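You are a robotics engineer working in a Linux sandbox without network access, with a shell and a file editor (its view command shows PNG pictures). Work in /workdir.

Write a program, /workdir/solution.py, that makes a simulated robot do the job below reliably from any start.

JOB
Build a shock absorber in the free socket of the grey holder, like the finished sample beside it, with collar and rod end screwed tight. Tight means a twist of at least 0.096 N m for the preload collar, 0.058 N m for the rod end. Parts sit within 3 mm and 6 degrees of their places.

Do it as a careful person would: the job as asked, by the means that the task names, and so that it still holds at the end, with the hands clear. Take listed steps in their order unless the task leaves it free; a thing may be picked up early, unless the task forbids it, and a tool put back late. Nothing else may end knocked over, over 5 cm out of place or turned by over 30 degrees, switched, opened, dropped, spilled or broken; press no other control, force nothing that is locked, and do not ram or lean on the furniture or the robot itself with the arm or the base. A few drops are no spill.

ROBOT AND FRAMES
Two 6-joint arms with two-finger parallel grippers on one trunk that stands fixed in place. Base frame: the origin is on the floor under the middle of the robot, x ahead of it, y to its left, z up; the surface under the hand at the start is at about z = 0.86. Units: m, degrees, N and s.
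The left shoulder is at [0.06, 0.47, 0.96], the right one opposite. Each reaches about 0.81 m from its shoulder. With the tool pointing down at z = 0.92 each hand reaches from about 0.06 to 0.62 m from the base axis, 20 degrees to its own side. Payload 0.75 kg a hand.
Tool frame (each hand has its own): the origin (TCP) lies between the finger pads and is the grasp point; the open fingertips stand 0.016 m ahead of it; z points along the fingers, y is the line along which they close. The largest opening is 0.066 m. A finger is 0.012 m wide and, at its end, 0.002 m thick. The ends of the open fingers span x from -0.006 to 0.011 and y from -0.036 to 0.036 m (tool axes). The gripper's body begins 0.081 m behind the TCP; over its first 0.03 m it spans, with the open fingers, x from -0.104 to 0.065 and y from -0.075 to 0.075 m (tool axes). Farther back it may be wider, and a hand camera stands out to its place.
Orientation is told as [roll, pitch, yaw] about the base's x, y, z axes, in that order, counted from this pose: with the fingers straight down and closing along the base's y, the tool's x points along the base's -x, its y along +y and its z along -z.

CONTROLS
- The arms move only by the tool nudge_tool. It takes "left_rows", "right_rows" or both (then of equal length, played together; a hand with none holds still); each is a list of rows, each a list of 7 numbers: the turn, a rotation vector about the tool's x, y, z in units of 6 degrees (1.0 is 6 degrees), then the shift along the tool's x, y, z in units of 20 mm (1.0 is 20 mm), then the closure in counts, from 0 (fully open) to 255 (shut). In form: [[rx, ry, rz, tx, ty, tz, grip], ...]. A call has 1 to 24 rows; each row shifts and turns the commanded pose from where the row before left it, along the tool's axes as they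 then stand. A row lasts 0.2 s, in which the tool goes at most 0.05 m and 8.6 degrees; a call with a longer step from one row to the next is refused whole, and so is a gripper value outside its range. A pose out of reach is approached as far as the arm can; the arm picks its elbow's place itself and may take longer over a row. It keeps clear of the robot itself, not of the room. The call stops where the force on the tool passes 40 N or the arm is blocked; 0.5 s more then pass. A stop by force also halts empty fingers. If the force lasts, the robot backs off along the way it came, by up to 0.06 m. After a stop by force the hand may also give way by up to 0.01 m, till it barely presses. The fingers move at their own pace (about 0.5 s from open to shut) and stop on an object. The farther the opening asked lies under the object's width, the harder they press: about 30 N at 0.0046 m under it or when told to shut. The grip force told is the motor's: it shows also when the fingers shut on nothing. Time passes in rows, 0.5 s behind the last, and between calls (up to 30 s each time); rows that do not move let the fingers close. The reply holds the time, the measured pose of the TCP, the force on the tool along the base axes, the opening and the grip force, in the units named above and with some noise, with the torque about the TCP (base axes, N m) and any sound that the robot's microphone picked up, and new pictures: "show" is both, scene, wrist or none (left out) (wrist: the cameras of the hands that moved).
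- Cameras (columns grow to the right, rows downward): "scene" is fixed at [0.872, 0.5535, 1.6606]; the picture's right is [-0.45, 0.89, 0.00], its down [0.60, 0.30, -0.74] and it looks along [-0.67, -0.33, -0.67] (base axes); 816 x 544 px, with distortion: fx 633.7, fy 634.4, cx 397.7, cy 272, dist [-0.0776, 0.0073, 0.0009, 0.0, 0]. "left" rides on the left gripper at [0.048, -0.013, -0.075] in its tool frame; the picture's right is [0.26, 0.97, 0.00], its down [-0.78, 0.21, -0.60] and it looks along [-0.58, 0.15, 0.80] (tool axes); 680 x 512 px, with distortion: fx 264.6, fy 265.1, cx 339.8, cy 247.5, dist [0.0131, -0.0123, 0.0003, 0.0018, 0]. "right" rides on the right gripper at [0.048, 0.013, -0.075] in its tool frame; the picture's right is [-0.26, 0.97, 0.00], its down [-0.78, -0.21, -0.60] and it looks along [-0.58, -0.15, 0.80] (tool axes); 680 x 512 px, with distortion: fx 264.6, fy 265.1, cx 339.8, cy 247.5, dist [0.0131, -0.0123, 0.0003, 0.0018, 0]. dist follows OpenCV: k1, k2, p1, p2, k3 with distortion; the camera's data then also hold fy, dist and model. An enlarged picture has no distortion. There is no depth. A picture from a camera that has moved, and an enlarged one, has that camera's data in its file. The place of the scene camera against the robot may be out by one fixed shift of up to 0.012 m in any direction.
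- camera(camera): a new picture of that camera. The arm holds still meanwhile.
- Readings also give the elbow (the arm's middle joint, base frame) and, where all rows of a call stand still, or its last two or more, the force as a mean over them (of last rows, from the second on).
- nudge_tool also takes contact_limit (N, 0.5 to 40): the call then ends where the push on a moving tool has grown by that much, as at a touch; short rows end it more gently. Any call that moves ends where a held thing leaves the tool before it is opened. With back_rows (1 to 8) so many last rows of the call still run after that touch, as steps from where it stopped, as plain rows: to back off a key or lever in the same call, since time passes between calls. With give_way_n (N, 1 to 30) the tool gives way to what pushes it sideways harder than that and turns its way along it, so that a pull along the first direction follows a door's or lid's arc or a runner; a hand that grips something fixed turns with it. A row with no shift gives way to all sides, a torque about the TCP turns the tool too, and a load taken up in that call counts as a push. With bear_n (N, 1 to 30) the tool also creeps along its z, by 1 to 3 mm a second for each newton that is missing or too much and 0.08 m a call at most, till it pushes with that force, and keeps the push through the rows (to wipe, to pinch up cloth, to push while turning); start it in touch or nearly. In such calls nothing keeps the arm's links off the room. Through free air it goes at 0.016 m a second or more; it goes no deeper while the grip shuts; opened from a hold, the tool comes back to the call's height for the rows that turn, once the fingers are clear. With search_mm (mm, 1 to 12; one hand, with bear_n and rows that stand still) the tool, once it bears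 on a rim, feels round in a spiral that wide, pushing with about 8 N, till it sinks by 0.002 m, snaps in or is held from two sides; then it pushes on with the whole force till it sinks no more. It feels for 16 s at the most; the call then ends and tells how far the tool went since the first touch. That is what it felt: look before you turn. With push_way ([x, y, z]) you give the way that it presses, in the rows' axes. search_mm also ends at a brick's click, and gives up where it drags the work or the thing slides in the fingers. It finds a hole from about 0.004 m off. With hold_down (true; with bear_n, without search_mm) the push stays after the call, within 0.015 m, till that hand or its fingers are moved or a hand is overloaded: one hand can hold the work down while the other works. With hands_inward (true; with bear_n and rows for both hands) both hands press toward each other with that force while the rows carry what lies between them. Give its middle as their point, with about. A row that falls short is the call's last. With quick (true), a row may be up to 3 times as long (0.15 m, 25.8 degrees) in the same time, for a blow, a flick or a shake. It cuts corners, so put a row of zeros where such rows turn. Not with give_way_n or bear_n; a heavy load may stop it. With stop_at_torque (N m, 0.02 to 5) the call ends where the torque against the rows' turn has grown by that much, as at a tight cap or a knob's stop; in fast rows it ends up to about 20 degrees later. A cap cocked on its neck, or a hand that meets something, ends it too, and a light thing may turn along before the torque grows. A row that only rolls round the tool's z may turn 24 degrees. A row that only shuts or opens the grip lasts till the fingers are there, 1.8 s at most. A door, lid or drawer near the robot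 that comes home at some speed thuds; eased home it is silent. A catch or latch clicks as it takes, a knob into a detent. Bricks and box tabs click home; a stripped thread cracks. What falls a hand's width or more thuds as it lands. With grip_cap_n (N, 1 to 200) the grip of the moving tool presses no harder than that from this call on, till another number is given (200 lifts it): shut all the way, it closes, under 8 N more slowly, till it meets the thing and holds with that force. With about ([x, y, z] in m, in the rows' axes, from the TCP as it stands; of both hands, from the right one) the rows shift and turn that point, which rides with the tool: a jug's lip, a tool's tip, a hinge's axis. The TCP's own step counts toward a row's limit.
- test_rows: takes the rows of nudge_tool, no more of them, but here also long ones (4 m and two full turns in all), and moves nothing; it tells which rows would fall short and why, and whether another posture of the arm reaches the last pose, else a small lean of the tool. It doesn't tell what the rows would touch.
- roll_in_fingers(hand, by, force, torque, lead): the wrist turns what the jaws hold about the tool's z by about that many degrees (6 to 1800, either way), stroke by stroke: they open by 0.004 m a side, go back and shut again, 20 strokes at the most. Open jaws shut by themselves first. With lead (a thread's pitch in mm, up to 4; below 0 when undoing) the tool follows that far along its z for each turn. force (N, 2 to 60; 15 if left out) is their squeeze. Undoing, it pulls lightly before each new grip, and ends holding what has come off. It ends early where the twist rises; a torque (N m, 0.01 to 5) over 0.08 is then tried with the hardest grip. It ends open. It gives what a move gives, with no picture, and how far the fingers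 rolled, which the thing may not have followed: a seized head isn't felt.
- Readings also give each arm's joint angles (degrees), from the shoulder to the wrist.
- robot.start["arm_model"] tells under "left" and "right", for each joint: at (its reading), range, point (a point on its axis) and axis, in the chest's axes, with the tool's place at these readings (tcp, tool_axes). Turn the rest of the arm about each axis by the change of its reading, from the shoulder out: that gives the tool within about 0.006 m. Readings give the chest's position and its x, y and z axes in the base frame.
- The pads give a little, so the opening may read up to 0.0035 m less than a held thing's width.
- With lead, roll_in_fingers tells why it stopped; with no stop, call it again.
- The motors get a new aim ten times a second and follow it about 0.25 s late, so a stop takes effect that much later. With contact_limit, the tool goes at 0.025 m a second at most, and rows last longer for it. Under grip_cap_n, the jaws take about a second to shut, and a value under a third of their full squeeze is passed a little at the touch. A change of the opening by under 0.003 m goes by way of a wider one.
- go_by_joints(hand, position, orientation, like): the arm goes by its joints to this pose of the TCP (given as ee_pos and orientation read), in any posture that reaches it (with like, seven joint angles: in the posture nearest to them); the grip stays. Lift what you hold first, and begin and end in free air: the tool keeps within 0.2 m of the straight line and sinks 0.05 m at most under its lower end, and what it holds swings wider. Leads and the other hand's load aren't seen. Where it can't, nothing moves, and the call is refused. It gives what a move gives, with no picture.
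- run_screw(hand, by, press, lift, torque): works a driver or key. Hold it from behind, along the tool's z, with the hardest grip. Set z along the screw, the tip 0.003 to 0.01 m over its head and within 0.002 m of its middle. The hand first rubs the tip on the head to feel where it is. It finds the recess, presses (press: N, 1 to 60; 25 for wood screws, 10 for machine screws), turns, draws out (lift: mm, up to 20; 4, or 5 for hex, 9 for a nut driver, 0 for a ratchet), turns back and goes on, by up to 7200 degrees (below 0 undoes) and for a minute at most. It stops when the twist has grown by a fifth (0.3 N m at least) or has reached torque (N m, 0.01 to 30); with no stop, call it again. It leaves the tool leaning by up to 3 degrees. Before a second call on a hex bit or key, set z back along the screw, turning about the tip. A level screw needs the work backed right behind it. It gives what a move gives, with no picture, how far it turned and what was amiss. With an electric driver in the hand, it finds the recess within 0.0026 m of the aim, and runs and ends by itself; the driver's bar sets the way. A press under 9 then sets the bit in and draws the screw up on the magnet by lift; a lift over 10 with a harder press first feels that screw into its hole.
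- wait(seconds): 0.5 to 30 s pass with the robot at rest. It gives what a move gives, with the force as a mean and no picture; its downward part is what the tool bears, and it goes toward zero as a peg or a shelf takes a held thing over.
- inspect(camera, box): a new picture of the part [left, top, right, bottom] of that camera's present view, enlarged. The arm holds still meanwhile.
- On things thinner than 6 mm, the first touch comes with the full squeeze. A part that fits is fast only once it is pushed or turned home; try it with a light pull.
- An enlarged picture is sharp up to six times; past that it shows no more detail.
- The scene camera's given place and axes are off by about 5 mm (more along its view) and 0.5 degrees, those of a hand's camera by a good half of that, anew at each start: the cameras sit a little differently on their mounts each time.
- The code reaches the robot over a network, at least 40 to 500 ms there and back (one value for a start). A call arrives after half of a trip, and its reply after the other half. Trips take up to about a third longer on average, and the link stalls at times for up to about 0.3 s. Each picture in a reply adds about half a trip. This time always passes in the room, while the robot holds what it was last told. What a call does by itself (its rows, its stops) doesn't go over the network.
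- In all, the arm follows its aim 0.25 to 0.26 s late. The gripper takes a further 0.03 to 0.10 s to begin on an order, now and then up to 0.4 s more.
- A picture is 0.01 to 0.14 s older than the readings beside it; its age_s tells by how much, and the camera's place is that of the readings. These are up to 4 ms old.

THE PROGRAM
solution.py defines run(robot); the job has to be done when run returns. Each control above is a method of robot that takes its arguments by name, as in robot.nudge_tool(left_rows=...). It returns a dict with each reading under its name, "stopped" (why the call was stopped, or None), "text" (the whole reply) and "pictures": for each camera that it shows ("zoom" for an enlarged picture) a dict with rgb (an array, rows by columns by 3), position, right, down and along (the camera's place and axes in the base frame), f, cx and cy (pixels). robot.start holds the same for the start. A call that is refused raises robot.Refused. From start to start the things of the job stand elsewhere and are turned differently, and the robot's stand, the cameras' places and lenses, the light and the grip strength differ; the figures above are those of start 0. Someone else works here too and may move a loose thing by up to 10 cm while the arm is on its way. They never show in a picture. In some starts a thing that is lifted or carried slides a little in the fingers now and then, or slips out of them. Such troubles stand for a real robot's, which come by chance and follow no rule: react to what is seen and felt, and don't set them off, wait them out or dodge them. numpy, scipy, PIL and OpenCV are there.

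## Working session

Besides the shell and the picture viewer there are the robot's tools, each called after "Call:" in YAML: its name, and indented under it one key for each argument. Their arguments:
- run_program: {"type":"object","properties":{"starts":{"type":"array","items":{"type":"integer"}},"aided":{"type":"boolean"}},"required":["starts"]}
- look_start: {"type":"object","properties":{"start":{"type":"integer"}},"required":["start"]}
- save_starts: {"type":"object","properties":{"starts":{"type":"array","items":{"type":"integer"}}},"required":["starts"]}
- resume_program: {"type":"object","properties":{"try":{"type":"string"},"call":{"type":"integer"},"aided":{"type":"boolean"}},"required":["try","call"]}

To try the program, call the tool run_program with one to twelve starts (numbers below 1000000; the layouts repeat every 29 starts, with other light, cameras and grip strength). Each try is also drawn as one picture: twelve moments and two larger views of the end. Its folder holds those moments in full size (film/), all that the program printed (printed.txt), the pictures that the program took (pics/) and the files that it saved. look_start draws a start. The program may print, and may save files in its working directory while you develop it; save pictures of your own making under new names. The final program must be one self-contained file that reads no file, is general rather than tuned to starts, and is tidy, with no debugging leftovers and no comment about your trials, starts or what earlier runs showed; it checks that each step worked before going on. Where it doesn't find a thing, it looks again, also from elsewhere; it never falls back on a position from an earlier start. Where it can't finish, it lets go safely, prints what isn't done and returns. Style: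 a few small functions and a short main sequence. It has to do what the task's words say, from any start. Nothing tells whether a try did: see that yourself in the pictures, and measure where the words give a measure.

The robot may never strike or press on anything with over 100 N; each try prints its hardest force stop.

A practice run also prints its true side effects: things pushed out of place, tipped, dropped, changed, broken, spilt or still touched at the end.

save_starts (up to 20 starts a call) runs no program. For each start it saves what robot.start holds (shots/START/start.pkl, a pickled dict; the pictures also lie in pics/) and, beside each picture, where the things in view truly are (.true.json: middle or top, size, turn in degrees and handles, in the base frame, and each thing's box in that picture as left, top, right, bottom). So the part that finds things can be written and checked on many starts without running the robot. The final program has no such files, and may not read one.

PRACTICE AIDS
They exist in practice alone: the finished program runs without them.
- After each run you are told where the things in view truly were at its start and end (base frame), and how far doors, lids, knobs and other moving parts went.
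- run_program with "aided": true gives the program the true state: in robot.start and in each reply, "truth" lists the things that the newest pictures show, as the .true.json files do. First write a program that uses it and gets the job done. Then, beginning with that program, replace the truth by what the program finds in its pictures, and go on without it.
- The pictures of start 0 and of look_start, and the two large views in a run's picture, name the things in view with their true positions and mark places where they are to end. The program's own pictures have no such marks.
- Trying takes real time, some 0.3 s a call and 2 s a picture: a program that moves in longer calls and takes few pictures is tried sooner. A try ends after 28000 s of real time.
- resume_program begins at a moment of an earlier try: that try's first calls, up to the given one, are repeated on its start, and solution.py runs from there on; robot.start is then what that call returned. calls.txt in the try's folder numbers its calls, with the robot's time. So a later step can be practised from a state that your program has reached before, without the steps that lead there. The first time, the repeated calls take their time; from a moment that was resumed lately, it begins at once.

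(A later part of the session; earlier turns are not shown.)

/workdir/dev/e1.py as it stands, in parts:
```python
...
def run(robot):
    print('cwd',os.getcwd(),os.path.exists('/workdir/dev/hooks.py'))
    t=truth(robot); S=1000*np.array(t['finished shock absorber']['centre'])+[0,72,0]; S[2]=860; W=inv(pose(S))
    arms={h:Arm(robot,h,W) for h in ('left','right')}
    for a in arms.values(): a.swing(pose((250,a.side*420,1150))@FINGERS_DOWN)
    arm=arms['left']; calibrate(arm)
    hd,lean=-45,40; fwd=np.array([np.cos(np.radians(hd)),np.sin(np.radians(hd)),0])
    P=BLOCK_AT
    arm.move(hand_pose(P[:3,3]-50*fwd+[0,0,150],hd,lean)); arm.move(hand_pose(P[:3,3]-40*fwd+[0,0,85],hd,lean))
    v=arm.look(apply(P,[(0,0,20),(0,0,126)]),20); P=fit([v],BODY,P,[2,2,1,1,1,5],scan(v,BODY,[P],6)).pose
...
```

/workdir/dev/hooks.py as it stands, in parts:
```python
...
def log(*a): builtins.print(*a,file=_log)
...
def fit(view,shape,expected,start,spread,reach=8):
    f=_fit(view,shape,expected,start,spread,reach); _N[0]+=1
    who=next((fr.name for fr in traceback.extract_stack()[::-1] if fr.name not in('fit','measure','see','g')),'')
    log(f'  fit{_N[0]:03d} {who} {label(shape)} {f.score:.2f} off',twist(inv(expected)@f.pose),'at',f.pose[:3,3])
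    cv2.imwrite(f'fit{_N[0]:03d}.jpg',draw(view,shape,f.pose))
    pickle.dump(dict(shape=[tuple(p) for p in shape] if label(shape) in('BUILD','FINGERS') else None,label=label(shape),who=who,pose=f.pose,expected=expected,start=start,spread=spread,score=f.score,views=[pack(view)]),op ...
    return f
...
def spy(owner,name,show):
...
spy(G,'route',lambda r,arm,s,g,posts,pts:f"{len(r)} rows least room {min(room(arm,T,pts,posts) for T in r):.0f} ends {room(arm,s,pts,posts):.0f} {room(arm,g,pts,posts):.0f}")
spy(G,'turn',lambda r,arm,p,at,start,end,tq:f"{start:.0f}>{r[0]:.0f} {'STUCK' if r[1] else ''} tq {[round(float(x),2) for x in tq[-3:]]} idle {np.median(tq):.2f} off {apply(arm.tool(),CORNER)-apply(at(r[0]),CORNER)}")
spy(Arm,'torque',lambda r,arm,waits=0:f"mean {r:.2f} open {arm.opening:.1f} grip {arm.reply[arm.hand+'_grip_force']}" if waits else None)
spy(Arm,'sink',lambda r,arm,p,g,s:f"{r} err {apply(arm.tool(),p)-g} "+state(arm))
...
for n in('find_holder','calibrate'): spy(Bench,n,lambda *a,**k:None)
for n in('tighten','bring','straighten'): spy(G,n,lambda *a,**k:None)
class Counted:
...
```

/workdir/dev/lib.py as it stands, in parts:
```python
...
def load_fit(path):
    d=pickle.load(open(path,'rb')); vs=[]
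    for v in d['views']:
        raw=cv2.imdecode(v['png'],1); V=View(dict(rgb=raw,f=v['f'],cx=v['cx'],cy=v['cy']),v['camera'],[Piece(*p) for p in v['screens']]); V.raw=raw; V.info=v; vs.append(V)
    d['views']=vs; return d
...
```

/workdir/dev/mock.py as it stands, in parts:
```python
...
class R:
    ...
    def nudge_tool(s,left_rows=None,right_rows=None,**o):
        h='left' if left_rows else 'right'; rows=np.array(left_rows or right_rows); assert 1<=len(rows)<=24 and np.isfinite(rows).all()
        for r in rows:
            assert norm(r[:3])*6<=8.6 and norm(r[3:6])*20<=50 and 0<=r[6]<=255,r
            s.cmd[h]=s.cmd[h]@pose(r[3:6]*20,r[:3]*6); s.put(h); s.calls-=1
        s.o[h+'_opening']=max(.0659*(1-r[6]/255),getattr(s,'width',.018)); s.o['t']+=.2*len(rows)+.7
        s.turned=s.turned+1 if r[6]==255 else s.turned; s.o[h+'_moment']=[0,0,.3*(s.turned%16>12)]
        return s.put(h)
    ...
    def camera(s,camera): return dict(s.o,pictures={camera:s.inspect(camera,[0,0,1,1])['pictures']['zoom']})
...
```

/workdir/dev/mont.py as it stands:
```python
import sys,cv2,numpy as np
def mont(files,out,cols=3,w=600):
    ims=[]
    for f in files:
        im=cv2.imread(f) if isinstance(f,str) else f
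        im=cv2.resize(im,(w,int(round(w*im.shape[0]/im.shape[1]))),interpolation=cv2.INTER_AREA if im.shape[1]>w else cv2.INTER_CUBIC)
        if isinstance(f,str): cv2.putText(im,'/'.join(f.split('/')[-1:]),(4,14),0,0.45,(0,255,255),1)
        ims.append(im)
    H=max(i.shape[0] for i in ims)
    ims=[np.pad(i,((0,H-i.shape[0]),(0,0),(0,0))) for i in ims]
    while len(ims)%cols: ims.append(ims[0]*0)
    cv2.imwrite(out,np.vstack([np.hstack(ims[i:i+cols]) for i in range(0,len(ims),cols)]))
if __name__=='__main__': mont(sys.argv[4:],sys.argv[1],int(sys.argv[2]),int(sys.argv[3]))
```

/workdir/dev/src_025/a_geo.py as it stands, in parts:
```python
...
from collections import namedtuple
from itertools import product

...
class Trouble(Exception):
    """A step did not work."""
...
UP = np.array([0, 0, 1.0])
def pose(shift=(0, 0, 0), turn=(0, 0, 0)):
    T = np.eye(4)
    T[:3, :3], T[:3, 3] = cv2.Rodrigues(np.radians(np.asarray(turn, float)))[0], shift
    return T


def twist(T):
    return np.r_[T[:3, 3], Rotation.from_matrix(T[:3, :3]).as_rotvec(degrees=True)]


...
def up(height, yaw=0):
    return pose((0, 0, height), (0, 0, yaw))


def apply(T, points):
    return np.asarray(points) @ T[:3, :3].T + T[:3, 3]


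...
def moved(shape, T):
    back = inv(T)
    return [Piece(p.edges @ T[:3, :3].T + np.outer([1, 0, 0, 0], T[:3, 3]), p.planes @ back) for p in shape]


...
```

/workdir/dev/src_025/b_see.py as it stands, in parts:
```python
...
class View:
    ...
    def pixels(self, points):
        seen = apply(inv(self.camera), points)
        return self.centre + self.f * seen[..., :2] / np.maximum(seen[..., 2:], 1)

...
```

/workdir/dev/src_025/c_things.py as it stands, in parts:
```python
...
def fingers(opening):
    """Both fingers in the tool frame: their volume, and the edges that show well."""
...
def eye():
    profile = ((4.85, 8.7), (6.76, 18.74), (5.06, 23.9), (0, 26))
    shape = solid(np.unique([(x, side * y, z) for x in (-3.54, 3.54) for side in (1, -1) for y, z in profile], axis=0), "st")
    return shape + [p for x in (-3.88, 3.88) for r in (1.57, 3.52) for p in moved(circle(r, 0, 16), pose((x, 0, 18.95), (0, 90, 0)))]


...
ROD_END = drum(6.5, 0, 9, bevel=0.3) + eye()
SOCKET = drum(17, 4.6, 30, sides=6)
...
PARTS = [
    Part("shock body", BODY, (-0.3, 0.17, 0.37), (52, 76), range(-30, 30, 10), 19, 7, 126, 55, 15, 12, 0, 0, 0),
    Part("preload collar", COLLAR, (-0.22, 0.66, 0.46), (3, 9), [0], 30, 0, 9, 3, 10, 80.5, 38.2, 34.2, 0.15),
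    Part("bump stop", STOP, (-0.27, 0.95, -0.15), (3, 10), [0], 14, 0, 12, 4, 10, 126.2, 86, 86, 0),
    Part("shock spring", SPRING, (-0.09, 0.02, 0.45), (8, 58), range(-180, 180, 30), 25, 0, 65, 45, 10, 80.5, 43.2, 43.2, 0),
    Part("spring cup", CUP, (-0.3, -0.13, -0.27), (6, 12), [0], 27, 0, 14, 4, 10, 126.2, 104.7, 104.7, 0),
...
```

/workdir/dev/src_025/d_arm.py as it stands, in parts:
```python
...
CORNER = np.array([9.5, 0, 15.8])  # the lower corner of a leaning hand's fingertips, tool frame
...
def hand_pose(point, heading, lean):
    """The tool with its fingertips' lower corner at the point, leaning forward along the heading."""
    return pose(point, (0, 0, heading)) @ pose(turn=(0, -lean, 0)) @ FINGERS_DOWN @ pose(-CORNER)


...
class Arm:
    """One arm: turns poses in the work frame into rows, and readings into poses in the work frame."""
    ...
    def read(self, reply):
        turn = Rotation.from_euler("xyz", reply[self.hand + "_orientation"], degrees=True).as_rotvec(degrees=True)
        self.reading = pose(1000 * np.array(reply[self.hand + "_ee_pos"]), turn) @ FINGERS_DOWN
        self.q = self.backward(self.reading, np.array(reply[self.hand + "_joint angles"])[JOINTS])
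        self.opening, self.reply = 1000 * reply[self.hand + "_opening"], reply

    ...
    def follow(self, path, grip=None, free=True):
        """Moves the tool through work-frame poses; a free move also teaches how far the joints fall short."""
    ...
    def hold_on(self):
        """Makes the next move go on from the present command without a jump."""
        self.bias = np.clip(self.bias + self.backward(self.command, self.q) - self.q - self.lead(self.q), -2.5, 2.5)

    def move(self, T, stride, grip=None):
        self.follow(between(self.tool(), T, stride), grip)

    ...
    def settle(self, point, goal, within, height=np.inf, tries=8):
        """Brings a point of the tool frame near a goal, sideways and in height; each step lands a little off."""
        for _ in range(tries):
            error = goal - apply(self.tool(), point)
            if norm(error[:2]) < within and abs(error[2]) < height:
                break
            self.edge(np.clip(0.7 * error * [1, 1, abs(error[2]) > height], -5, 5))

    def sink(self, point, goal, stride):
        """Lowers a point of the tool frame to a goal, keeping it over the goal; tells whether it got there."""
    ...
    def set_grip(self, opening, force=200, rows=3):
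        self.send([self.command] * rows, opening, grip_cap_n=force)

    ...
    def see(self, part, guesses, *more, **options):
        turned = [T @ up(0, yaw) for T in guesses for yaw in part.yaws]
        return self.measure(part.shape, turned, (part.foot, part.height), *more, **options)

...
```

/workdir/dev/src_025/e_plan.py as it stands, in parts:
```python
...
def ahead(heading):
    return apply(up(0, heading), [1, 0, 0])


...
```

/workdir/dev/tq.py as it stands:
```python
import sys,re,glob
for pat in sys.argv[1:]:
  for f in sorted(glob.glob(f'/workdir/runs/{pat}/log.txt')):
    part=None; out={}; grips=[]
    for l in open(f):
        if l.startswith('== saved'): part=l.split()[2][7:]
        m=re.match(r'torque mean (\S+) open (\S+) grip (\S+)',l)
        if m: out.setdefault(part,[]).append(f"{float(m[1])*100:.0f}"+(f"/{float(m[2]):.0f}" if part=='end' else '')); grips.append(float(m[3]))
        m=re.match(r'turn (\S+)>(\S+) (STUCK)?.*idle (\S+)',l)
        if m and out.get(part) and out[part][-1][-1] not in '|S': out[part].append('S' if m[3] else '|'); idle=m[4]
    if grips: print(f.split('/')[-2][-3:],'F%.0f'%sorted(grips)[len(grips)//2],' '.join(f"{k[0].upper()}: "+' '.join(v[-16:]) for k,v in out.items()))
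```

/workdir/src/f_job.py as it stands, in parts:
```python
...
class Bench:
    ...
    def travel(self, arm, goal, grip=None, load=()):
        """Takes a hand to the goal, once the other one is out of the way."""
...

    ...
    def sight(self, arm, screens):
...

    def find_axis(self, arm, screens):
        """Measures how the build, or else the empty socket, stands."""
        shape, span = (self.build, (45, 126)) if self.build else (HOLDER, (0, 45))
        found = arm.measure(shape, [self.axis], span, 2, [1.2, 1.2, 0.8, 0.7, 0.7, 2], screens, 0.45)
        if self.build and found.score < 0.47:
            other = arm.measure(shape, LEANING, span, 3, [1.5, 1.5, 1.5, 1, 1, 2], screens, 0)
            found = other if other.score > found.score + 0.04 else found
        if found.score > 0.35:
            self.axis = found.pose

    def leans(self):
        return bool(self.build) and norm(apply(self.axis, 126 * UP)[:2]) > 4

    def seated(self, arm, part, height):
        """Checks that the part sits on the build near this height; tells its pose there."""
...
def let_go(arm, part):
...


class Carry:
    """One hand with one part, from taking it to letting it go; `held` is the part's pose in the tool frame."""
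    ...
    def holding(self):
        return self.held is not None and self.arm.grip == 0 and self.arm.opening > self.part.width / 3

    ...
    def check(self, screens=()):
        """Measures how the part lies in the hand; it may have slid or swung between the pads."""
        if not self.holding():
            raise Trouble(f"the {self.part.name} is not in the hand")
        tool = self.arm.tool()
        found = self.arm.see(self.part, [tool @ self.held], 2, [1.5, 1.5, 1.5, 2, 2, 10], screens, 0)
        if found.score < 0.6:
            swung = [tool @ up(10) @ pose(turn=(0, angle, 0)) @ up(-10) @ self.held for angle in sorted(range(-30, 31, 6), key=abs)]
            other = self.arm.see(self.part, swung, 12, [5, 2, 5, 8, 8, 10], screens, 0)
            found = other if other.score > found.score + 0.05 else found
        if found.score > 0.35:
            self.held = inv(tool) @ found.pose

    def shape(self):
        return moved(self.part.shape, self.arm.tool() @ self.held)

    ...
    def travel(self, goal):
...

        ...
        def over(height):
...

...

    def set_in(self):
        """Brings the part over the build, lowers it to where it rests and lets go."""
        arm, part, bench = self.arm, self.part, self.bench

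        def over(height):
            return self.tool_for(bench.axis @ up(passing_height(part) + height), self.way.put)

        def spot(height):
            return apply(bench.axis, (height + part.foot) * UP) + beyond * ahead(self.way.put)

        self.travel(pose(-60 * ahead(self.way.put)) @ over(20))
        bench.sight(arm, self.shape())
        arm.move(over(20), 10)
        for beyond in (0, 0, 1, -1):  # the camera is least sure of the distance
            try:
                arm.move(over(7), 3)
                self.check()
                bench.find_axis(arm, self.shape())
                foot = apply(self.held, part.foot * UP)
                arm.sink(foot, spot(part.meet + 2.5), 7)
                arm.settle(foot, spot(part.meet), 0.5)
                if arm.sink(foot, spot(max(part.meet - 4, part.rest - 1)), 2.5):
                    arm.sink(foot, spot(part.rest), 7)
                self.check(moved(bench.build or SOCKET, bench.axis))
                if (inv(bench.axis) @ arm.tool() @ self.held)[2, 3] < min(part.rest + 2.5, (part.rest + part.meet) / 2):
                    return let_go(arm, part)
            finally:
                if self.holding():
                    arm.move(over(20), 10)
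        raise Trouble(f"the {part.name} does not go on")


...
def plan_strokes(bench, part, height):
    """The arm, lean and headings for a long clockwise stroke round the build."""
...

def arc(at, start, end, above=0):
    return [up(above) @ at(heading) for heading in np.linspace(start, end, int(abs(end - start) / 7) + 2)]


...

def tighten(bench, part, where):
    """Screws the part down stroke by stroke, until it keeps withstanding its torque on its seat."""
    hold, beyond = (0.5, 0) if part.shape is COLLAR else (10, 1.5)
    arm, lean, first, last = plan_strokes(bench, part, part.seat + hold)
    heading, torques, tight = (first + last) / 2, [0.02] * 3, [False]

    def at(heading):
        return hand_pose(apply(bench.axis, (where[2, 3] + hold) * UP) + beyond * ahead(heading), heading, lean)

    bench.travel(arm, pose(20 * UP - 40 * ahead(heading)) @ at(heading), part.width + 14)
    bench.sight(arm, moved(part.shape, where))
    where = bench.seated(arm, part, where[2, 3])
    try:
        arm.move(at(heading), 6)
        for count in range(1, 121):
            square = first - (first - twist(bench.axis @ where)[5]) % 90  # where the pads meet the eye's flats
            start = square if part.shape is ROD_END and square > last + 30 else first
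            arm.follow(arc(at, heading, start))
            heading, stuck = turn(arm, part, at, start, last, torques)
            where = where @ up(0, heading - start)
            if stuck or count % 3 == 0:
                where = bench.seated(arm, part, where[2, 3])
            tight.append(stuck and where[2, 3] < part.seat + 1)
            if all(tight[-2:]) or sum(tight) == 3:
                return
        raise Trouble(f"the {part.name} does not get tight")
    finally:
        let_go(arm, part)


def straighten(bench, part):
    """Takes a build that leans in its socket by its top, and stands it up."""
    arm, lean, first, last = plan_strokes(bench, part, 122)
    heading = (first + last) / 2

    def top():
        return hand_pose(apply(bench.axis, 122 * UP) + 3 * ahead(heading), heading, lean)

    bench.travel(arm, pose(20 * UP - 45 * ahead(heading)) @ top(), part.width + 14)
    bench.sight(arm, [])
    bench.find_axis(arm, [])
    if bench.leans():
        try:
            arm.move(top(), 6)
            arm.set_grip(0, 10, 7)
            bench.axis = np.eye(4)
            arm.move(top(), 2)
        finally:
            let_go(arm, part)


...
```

View /workdir/view/a.png

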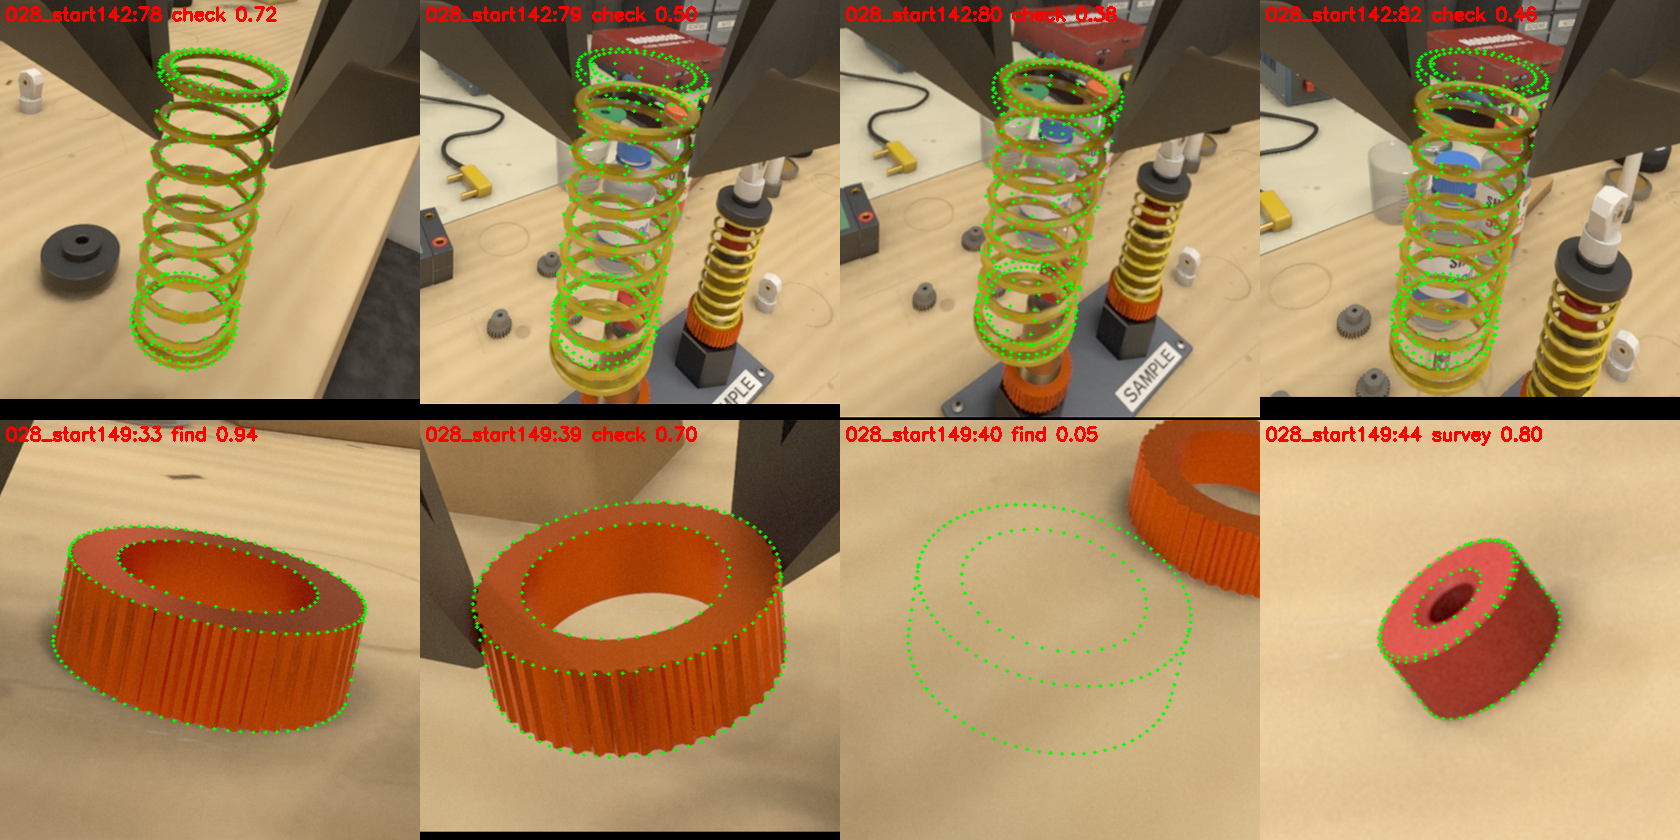

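```bash
cd /workdir; cp -r src dev/src_028; cat > /tmp/ed.py <<'EOF'
p='/workdir/src/f_job.py'; s=open(p).read()
def rep(a,b):
    global s
    assert s.count(a)==1,a
    s=s.replace(a,b)
def between(a,b,new):
    global s
    i=s.index(a); j=s.index(b,i); s=s[:i]+new+s[j:]
rep("found = arm.measure(shape, [self.axis], span, 2, [1.2,","found = arm.measure(shape, [self.axis], span, 6, [1.2,")
rep("return bool(self.build) and norm(apply(self.axis, 126 * UP)[:2]) > 4","return bool(self.build) and norm(twist(self.axis)[3:5]) > 2.8")
rep("self.arm.opening > self.part.width / 3","self.arm.opening > 4.5")
between('''        tool = self.arm.tool()
        found = self.arm.see(self.part, [tool @ self.held]''','    def shape(self):','''        tool, spread = self.arm.tool(), [1.5, 1.5, 1.5, 2, 2, 10]
        slid = [up(-z) @ tool @ self.held for z in (4, 6, 8, 10, 2, 12, -3, -6)]
        swung = [tool @ up(10) @ pose(turn=(0, angle, 0)) @ up(-10) @ self.held for angle in sorted(range(-30, 31, 6), key=abs)]
        found = self.arm.see(self.part, [tool @ self.held], 2, spread, screens, 0)
        for search in ((slid, 2, spread), (swung, 8, [5, 2, 5, 8, 8, 10])):
            if found.score < 0.62:
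                other = self.arm.see(self.part, *search, screens, 0)
                found = other if other.score > max(found.score + 0.05, 0.56) else found
        if found.score > 0.4:
            self.held = inv(tool) @ found.pose

''')
between('''        for beyond in (0, 0, 1, -1):''','''        raise Trouble(f"the {part.name} does not go on")''','''        for beyond in (0, 0, 1, -1):  # the camera is least sure of the distance
            arm.move(over(7), 3)
            self.check()
            bench.find_axis(arm, self.shape())
            if self.lower(bench.axis, beyond * ahead(self.way.put)):
                return let_go(arm, part)
            arm.move(over(20), 10)
''')
rep('''        def spot(height):
            return apply(bench.axis, (height + part.foot) * UP) + beyond * ahead(self.way.put)

''','')
rep('''    def set_in(self):''','''    def lower(self, axis, aside):
        """Lowers the part along the axis; tells whether it came to rest there, or left the fingers on the way."""
        arm, part, gripped = self.arm, self.part, self.arm.opening
        foot = apply(self.held, part.foot * UP)

        def spot(height):
            return apply(axis, (height + part.foot) * UP) + aside

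        with suppress(Trouble):
            arm.sink(foot, spot(part.meet + 2.5), 7)
            arm.settle(foot, spot(part.meet), 0.5)
            if arm.sink(foot, spot(max(part.meet - 4, part.rest - 1)), 2.5):
                arm.sink(foot, spot(part.rest), 7)
            self.check(moved(self.bench.build or SOCKET, axis))
        height = (inv(axis) @ arm.tool() @ self.held)[2, 3]
        return arm.opening < gripped - 3 or height < min(part.rest + 2.5, (part.rest + part.meet) / 2)

    def set_in(self):''')
between('def arc(at, start','def straighten','''class Screwing:
    """One hand that screws a part down the build; `where` is the part's pose on the build."""

    def __init__(self, bench, part, where):
        self.bench, self.part, self.where, self.flat = bench, part, where, part.shape is ROD_END
        self.hold = 10 if self.flat else 0.5
        self.arm, self.lean, self.first, self.last = plan_strokes(bench, part, part.seat + self.hold)
        self.heading, self.torques = (self.first + self.last) / 2, [0.02] * 3
        self.axes = {self.heading: np.eye(4)}  # the build as seen from several headings, at which the arm errs differently

    def at(self, heading):
        headings = sorted(self.axes)
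        spots = np.array([apply(self.axes[h], (self.where[2, 3] + self.hold) * UP) for h in headings])
        spot = [np.interp(heading, headings, values) for values in spots.T]
        return hand_pose(spot + self.flat * ahead(heading), heading, self.lean)

    def swing(self, end, above=0, **options):
        headings = np.linspace(self.heading, end, int(abs(end - self.heading) / 7) + 2)
        self.arm.follow([up(above) @ self.at(heading) for heading in headings], **options)
        self.heading = end

    def look(self):
        nearest = min(self.axes, key=lambda heading: abs(heading - self.heading))
        self.bench.axis = self.axes[nearest]
        self.where = self.bench.seated(self.arm, self.part, self.where[2, 3])
        self.axes = {heading: axis for heading, axis in self.axes.items() if abs(heading - self.heading) > 15}
        self.axes[self.heading] = self.bench.axis

    def on_seat(self):
        return self.where[2, 3] < self.part.seat + 1

    def eye_heading(self):
        return twist(self.bench.axis @ self.where)[5]

    def stroke(self, start, end):
        """Grips the part and turns it until it resists; tells the torque that it withstood."""
        arm, part = self.arm, self.part
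        self.swing(start)
        arm.settle(CORNER, apply(self.at(start), CORNER), 2, 1.8, 3)
        arm.hold_on()
        arm.set_grip(0)
        for stage in np.linspace(start, end, int((start - end) / 36) + 2)[1:]:  # a stuck part would roll the fingers off
            self.swing(stage, -1, free=False)
            idle = np.median(self.torques)
            self.torques.append(arm.torque())
            torque = arm.torque(4) - idle if self.torques[-1] - idle > 0.6 * part.torque else 0
            if torque > part.torque * (0.6 if self.flat else 1):
                break
        on_part = arm.opening > part.width - 8
        self.swing(self.heading, grip=part.width + 14, free=False)
        self.where = self.where @ up(0, self.heading - start)
        return torque * on_part

    def screw_down(self):
        """Turns stroke by stroke until the part, on its seat, keeps withstanding its torque or lagging behind the fingers."""
        tight, wary = [False], self.flat and self.on_seat()
        for count in range(1, 121):
            square = self.first - (self.first - self.eye_heading()) % 90  # where the pads meet the eye's sides
            start = square if self.flat and square > self.last + 30 else self.first
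            torque = self.stroke(start, max(start - 33, self.last) if wary else self.last)
            resists = torque > 0.6 * self.part.torque
            if resists or wary or count % 3 == 0:
                self.look()
            lags = wary and 17 < (self.eye_heading() - self.heading) % 90 < 60
            tight.append(self.on_seat() and (torque > self.part.torque or lags))
            wary = self.flat and self.on_seat() and (wary or resists)
            if all(tight[-2:]) or sum(tight) == 3:
                return
        raise Trouble(f"the {self.part.name} does not get tight")

    def tighten(self):
        bench, arm, part = self.bench, self.arm, self.part
        bench.travel(arm, pose(20 * UP - 40 * ahead(self.heading)) @ self.at(self.heading), part.width + 14)
        bench.sight(arm, moved(part.shape, self.where))
        self.look()
        try:
            arm.move(self.at(self.heading), 6)
            for heading in (self.last, self.heading, self.first):
                self.swing(heading)
                self.look()
            self.screw_down()
        finally:
            let_go(arm, part)


''')
rep("tighten(bench, part, where)\n","Screwing(bench, part, where).tighten()\n")
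open(p,'w').write(s)
p='/workdir/src/a_geo.py'; s=open(p).read()
rep("from itertools","from contextlib import suppress\nfrom itertools")
open(p,'w').write(s)
p='/workdir/dev/hooks.py'; s=open(p).read()
between("spy(G,'turn'","spy(Arm,'torque'",'''spy(Screwing,'stroke',lambda r,s,start,end:f"{start:.0f}>{s.heading:.0f} {'STUCK' if r>s.part.torque else ''} {r:.2f} tq {[round(float(x),2) for x in s.torques[-3:]]} idle {np.median(s.torques):.2f} off {apply(s.arm.tool(),CORNER)-apply(s.at(s.heading),CORNER)}")
spy(Screwing,'look',lambda r,s:f"h {s.heading:.0f} z {s.where[2,3]:.1f} lag {(s.eye_heading()-s.heading+20)%90-20:.0f} axis {apply(s.bench.axis,(s.where[2,3]+s.hold)*UP)-(s.where[2,3]+s.hold)*UP} tilt {norm(twist(s.bench.axis)[3:5]):.1f}")
spy(Screwing,'tighten',lambda *a,**k:None)
spy(Carry,'lower',lambda r,*a:str(r))
''')
rep("for n in('tighten','bring','straighten')","for n in('bring','straighten')")
open(p,'w').write(s)
p='/workdir/dev/tq.py'; s=open(p).read()
rep("r'turn (","r'(?:turn|stroke) (")
open(p,'w').write(s)
EOF
python3 /tmp/ed.py; python3 dev/mk.py dev/hooks.py; python3 dev/mock.py 3 | tail -3
cd dev; cat > t14.py <<'EOF'
from lib import *
import re
rng=np.random.default_rng(1)
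items=[]
for run in sorted(glob.glob('/workdir/runs/028_*')):
    for l in open(run+'/log.txt'):
        m=re.match(r'\s+fit(\d+) check (\S+) ([\d.]+)',l)
        if m and float(m[3])>.6: items.append((run,m[1],m[2],float(m[3])))
class A:
    def tool(s): return s.T
    def look(s,*a): return s.v
    measure=Arm.measure; see=Arm.see
res={}
for run,n,lab,sc in [items[i] for i in rng.permutation(len(items))[:150]]:
    d=load_fit(f'{run}/fit{n}.pkl'); a=A(); a.v=d['views'][0]; a.T=a.v.info['tool']
    c=Carry.__new__(Carry); c.arm=a; c.part=next(p for p in PARTS if p.shape is globals()[lab]); c.holding=lambda:True
    slide=rng.uniform(3,10); c.held=inv(a.T)@up(slide)@d['pose']; c.check()
    e=norm((a.T@c.held-d['pose'])[:3,3]); res.setdefault(lab,[]).append((e,run[-3:],n,round(slide,1),sc))
for k,r in res.items(): print(k,len(r),'median %.2f'%np.median([x[0] for x in r]),[(round(float(x[0]),1),*x[1:]) for x in r if x[0]>1.2])
EOF
python3 t14.py
```

```text
1243 lines
trouble: the preload collar does not get tight
Not done: preload collar, bump stop, shock spring, spring cup, rod end; the preload collar does not get tight.
calls 7374 robot time 12730 cpu 153
STOP 21 median 0.01 []
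BODY 29 median 0.02 [(1.4, '151', '031', 3.4, 0.64)]
COLLAR 32 median 0.02 []
SPRING 21 median 0.02 [(1.2, '157', '074', 3.2, 0.67)]
CUP 28 median 0.02 []
ROD_END 19 median 0.06 []
```

```bash
cd /workdir; cat > /tmp/ed.py <<'EOF'
p='/workdir/src/f_job.py'; s=open(p).read()
def rep(a,b):
    global s
    assert s.count(a)==1,a
    s=s.replace(a,b)
rep("        with suppress(Trouble):\n","        try:\n")
rep('''            self.check(moved(self.bench.build or SOCKET, axis))
''','''            self.check(moved(self.bench.build or SOCKET, axis))
        except Trouble:
            arm.set_grip(0, part.squeeze)
''')
open(p,'w').write(s)
p='/workdir/src/a_geo.py'; s=open(p).read()
rep("from contextlib import suppress\n","")
open(p,'w').write(s)
EOF
python3 /tmp/ed.py; sed -i "s/getattr(s,'width',.018)/getattr(s,'width',.024)/" dev/mock.py; python3 dev/mk.py dev/hooks.py; python3 dev/mock.py 3 | tail -3; ls runs/028_start152 | grep -v "^fit\|^wide" ; ls runs/028_start152/film runs/028_start152/wide* | head -30
```

```text
1244 lines
The shock absorber is built, with collar and rod end tight.
calls 344 robot time 388 cpu 19
before_body.pkl
calls.txt
film
film.png
log.txt
pics
printed.txt
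solution.py
runs/028_start152/wide002.pkl
runs/028_start152/wide014.pkl
runs/028_start152/wide023.pkl
runs/028_start152/wide027.pkl
runs/028_start152/wide031.pkl
runs/028_start152/wide035.pkl
runs/028_start152/wide039.pkl
runs/028_start152/wide043.pkl
runs/028_start152/wide047.pkl
runs/028_start152/wide051.pkl
runs/028_start152/wide058.pkl
runs/028_start152/wide062.pkl
runs/028_start152/wide066.pkl
runs/028_start152/wide070.pkl
runs/028_start152/wide074.pkl
runs/028_start152/wide078.pkl
runs/028_start152/wide082.pkl
runs/028_start152/wide086.pkl
runs/028_start152/wide093.pkl
runs/028_start152/wide097.pkl
runs/028_start152/wide101.pkl
runs/028_start152/wide105.pkl
runs/028_start152/wide109.pkl
runs/028_start152/wide113.pkl
runs/028_start152/wide117.pkl
runs/028_start152/wide121.pkl
runs/028_start152/wide128.pkl
runs/028_start152/wide132.pkl
runs/028_start152/wide136.pkl
runs/028_start152/wide140.pkl
```

```bash
cd /workdir/dev; python3 - <<'EOF'
from lib import *
ims=[]
for n in (14,23,27,31,35,39):
    d=load_fit(f'/workdir/runs/028_start152/wide{n:03d}.pkl'); v=d['views'][0]
    u=v.pixels(np.array([-60,110,10.])); r=70
    M=np.array([[3.5,0,250-3.5*u[0]],[0,3.5,250-3.5*u[1]]]); im=cv2.warpAffine(v.raw[...,::-1].copy(),M,(500,500),flags=cv2.INTER_CUBIC)[::-1,::-1].copy(); ims.append(im); print(v.raw.shape,v.f,v.camera[:3,3])
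mont(ims,'/workdir/view/a.png',3,500)
EOF
```

```text
(513, 680, 3) 243.9 [-302.51 -190.11  349.31]
(513, 680, 3) 243.9 [-305.33 -189.56  348.7 ]
(513, 680, 3) 286.1 [-294.29  151.08  347.09]
(513, 680, 3) 301.6 [-144.23 -412.05  321.92]
(513, 680, 3) 413.7 [-138.33  374.62  319.7 ]
(513, 680, 3) 243.9 [-251.22 -165.78  350.78]
```

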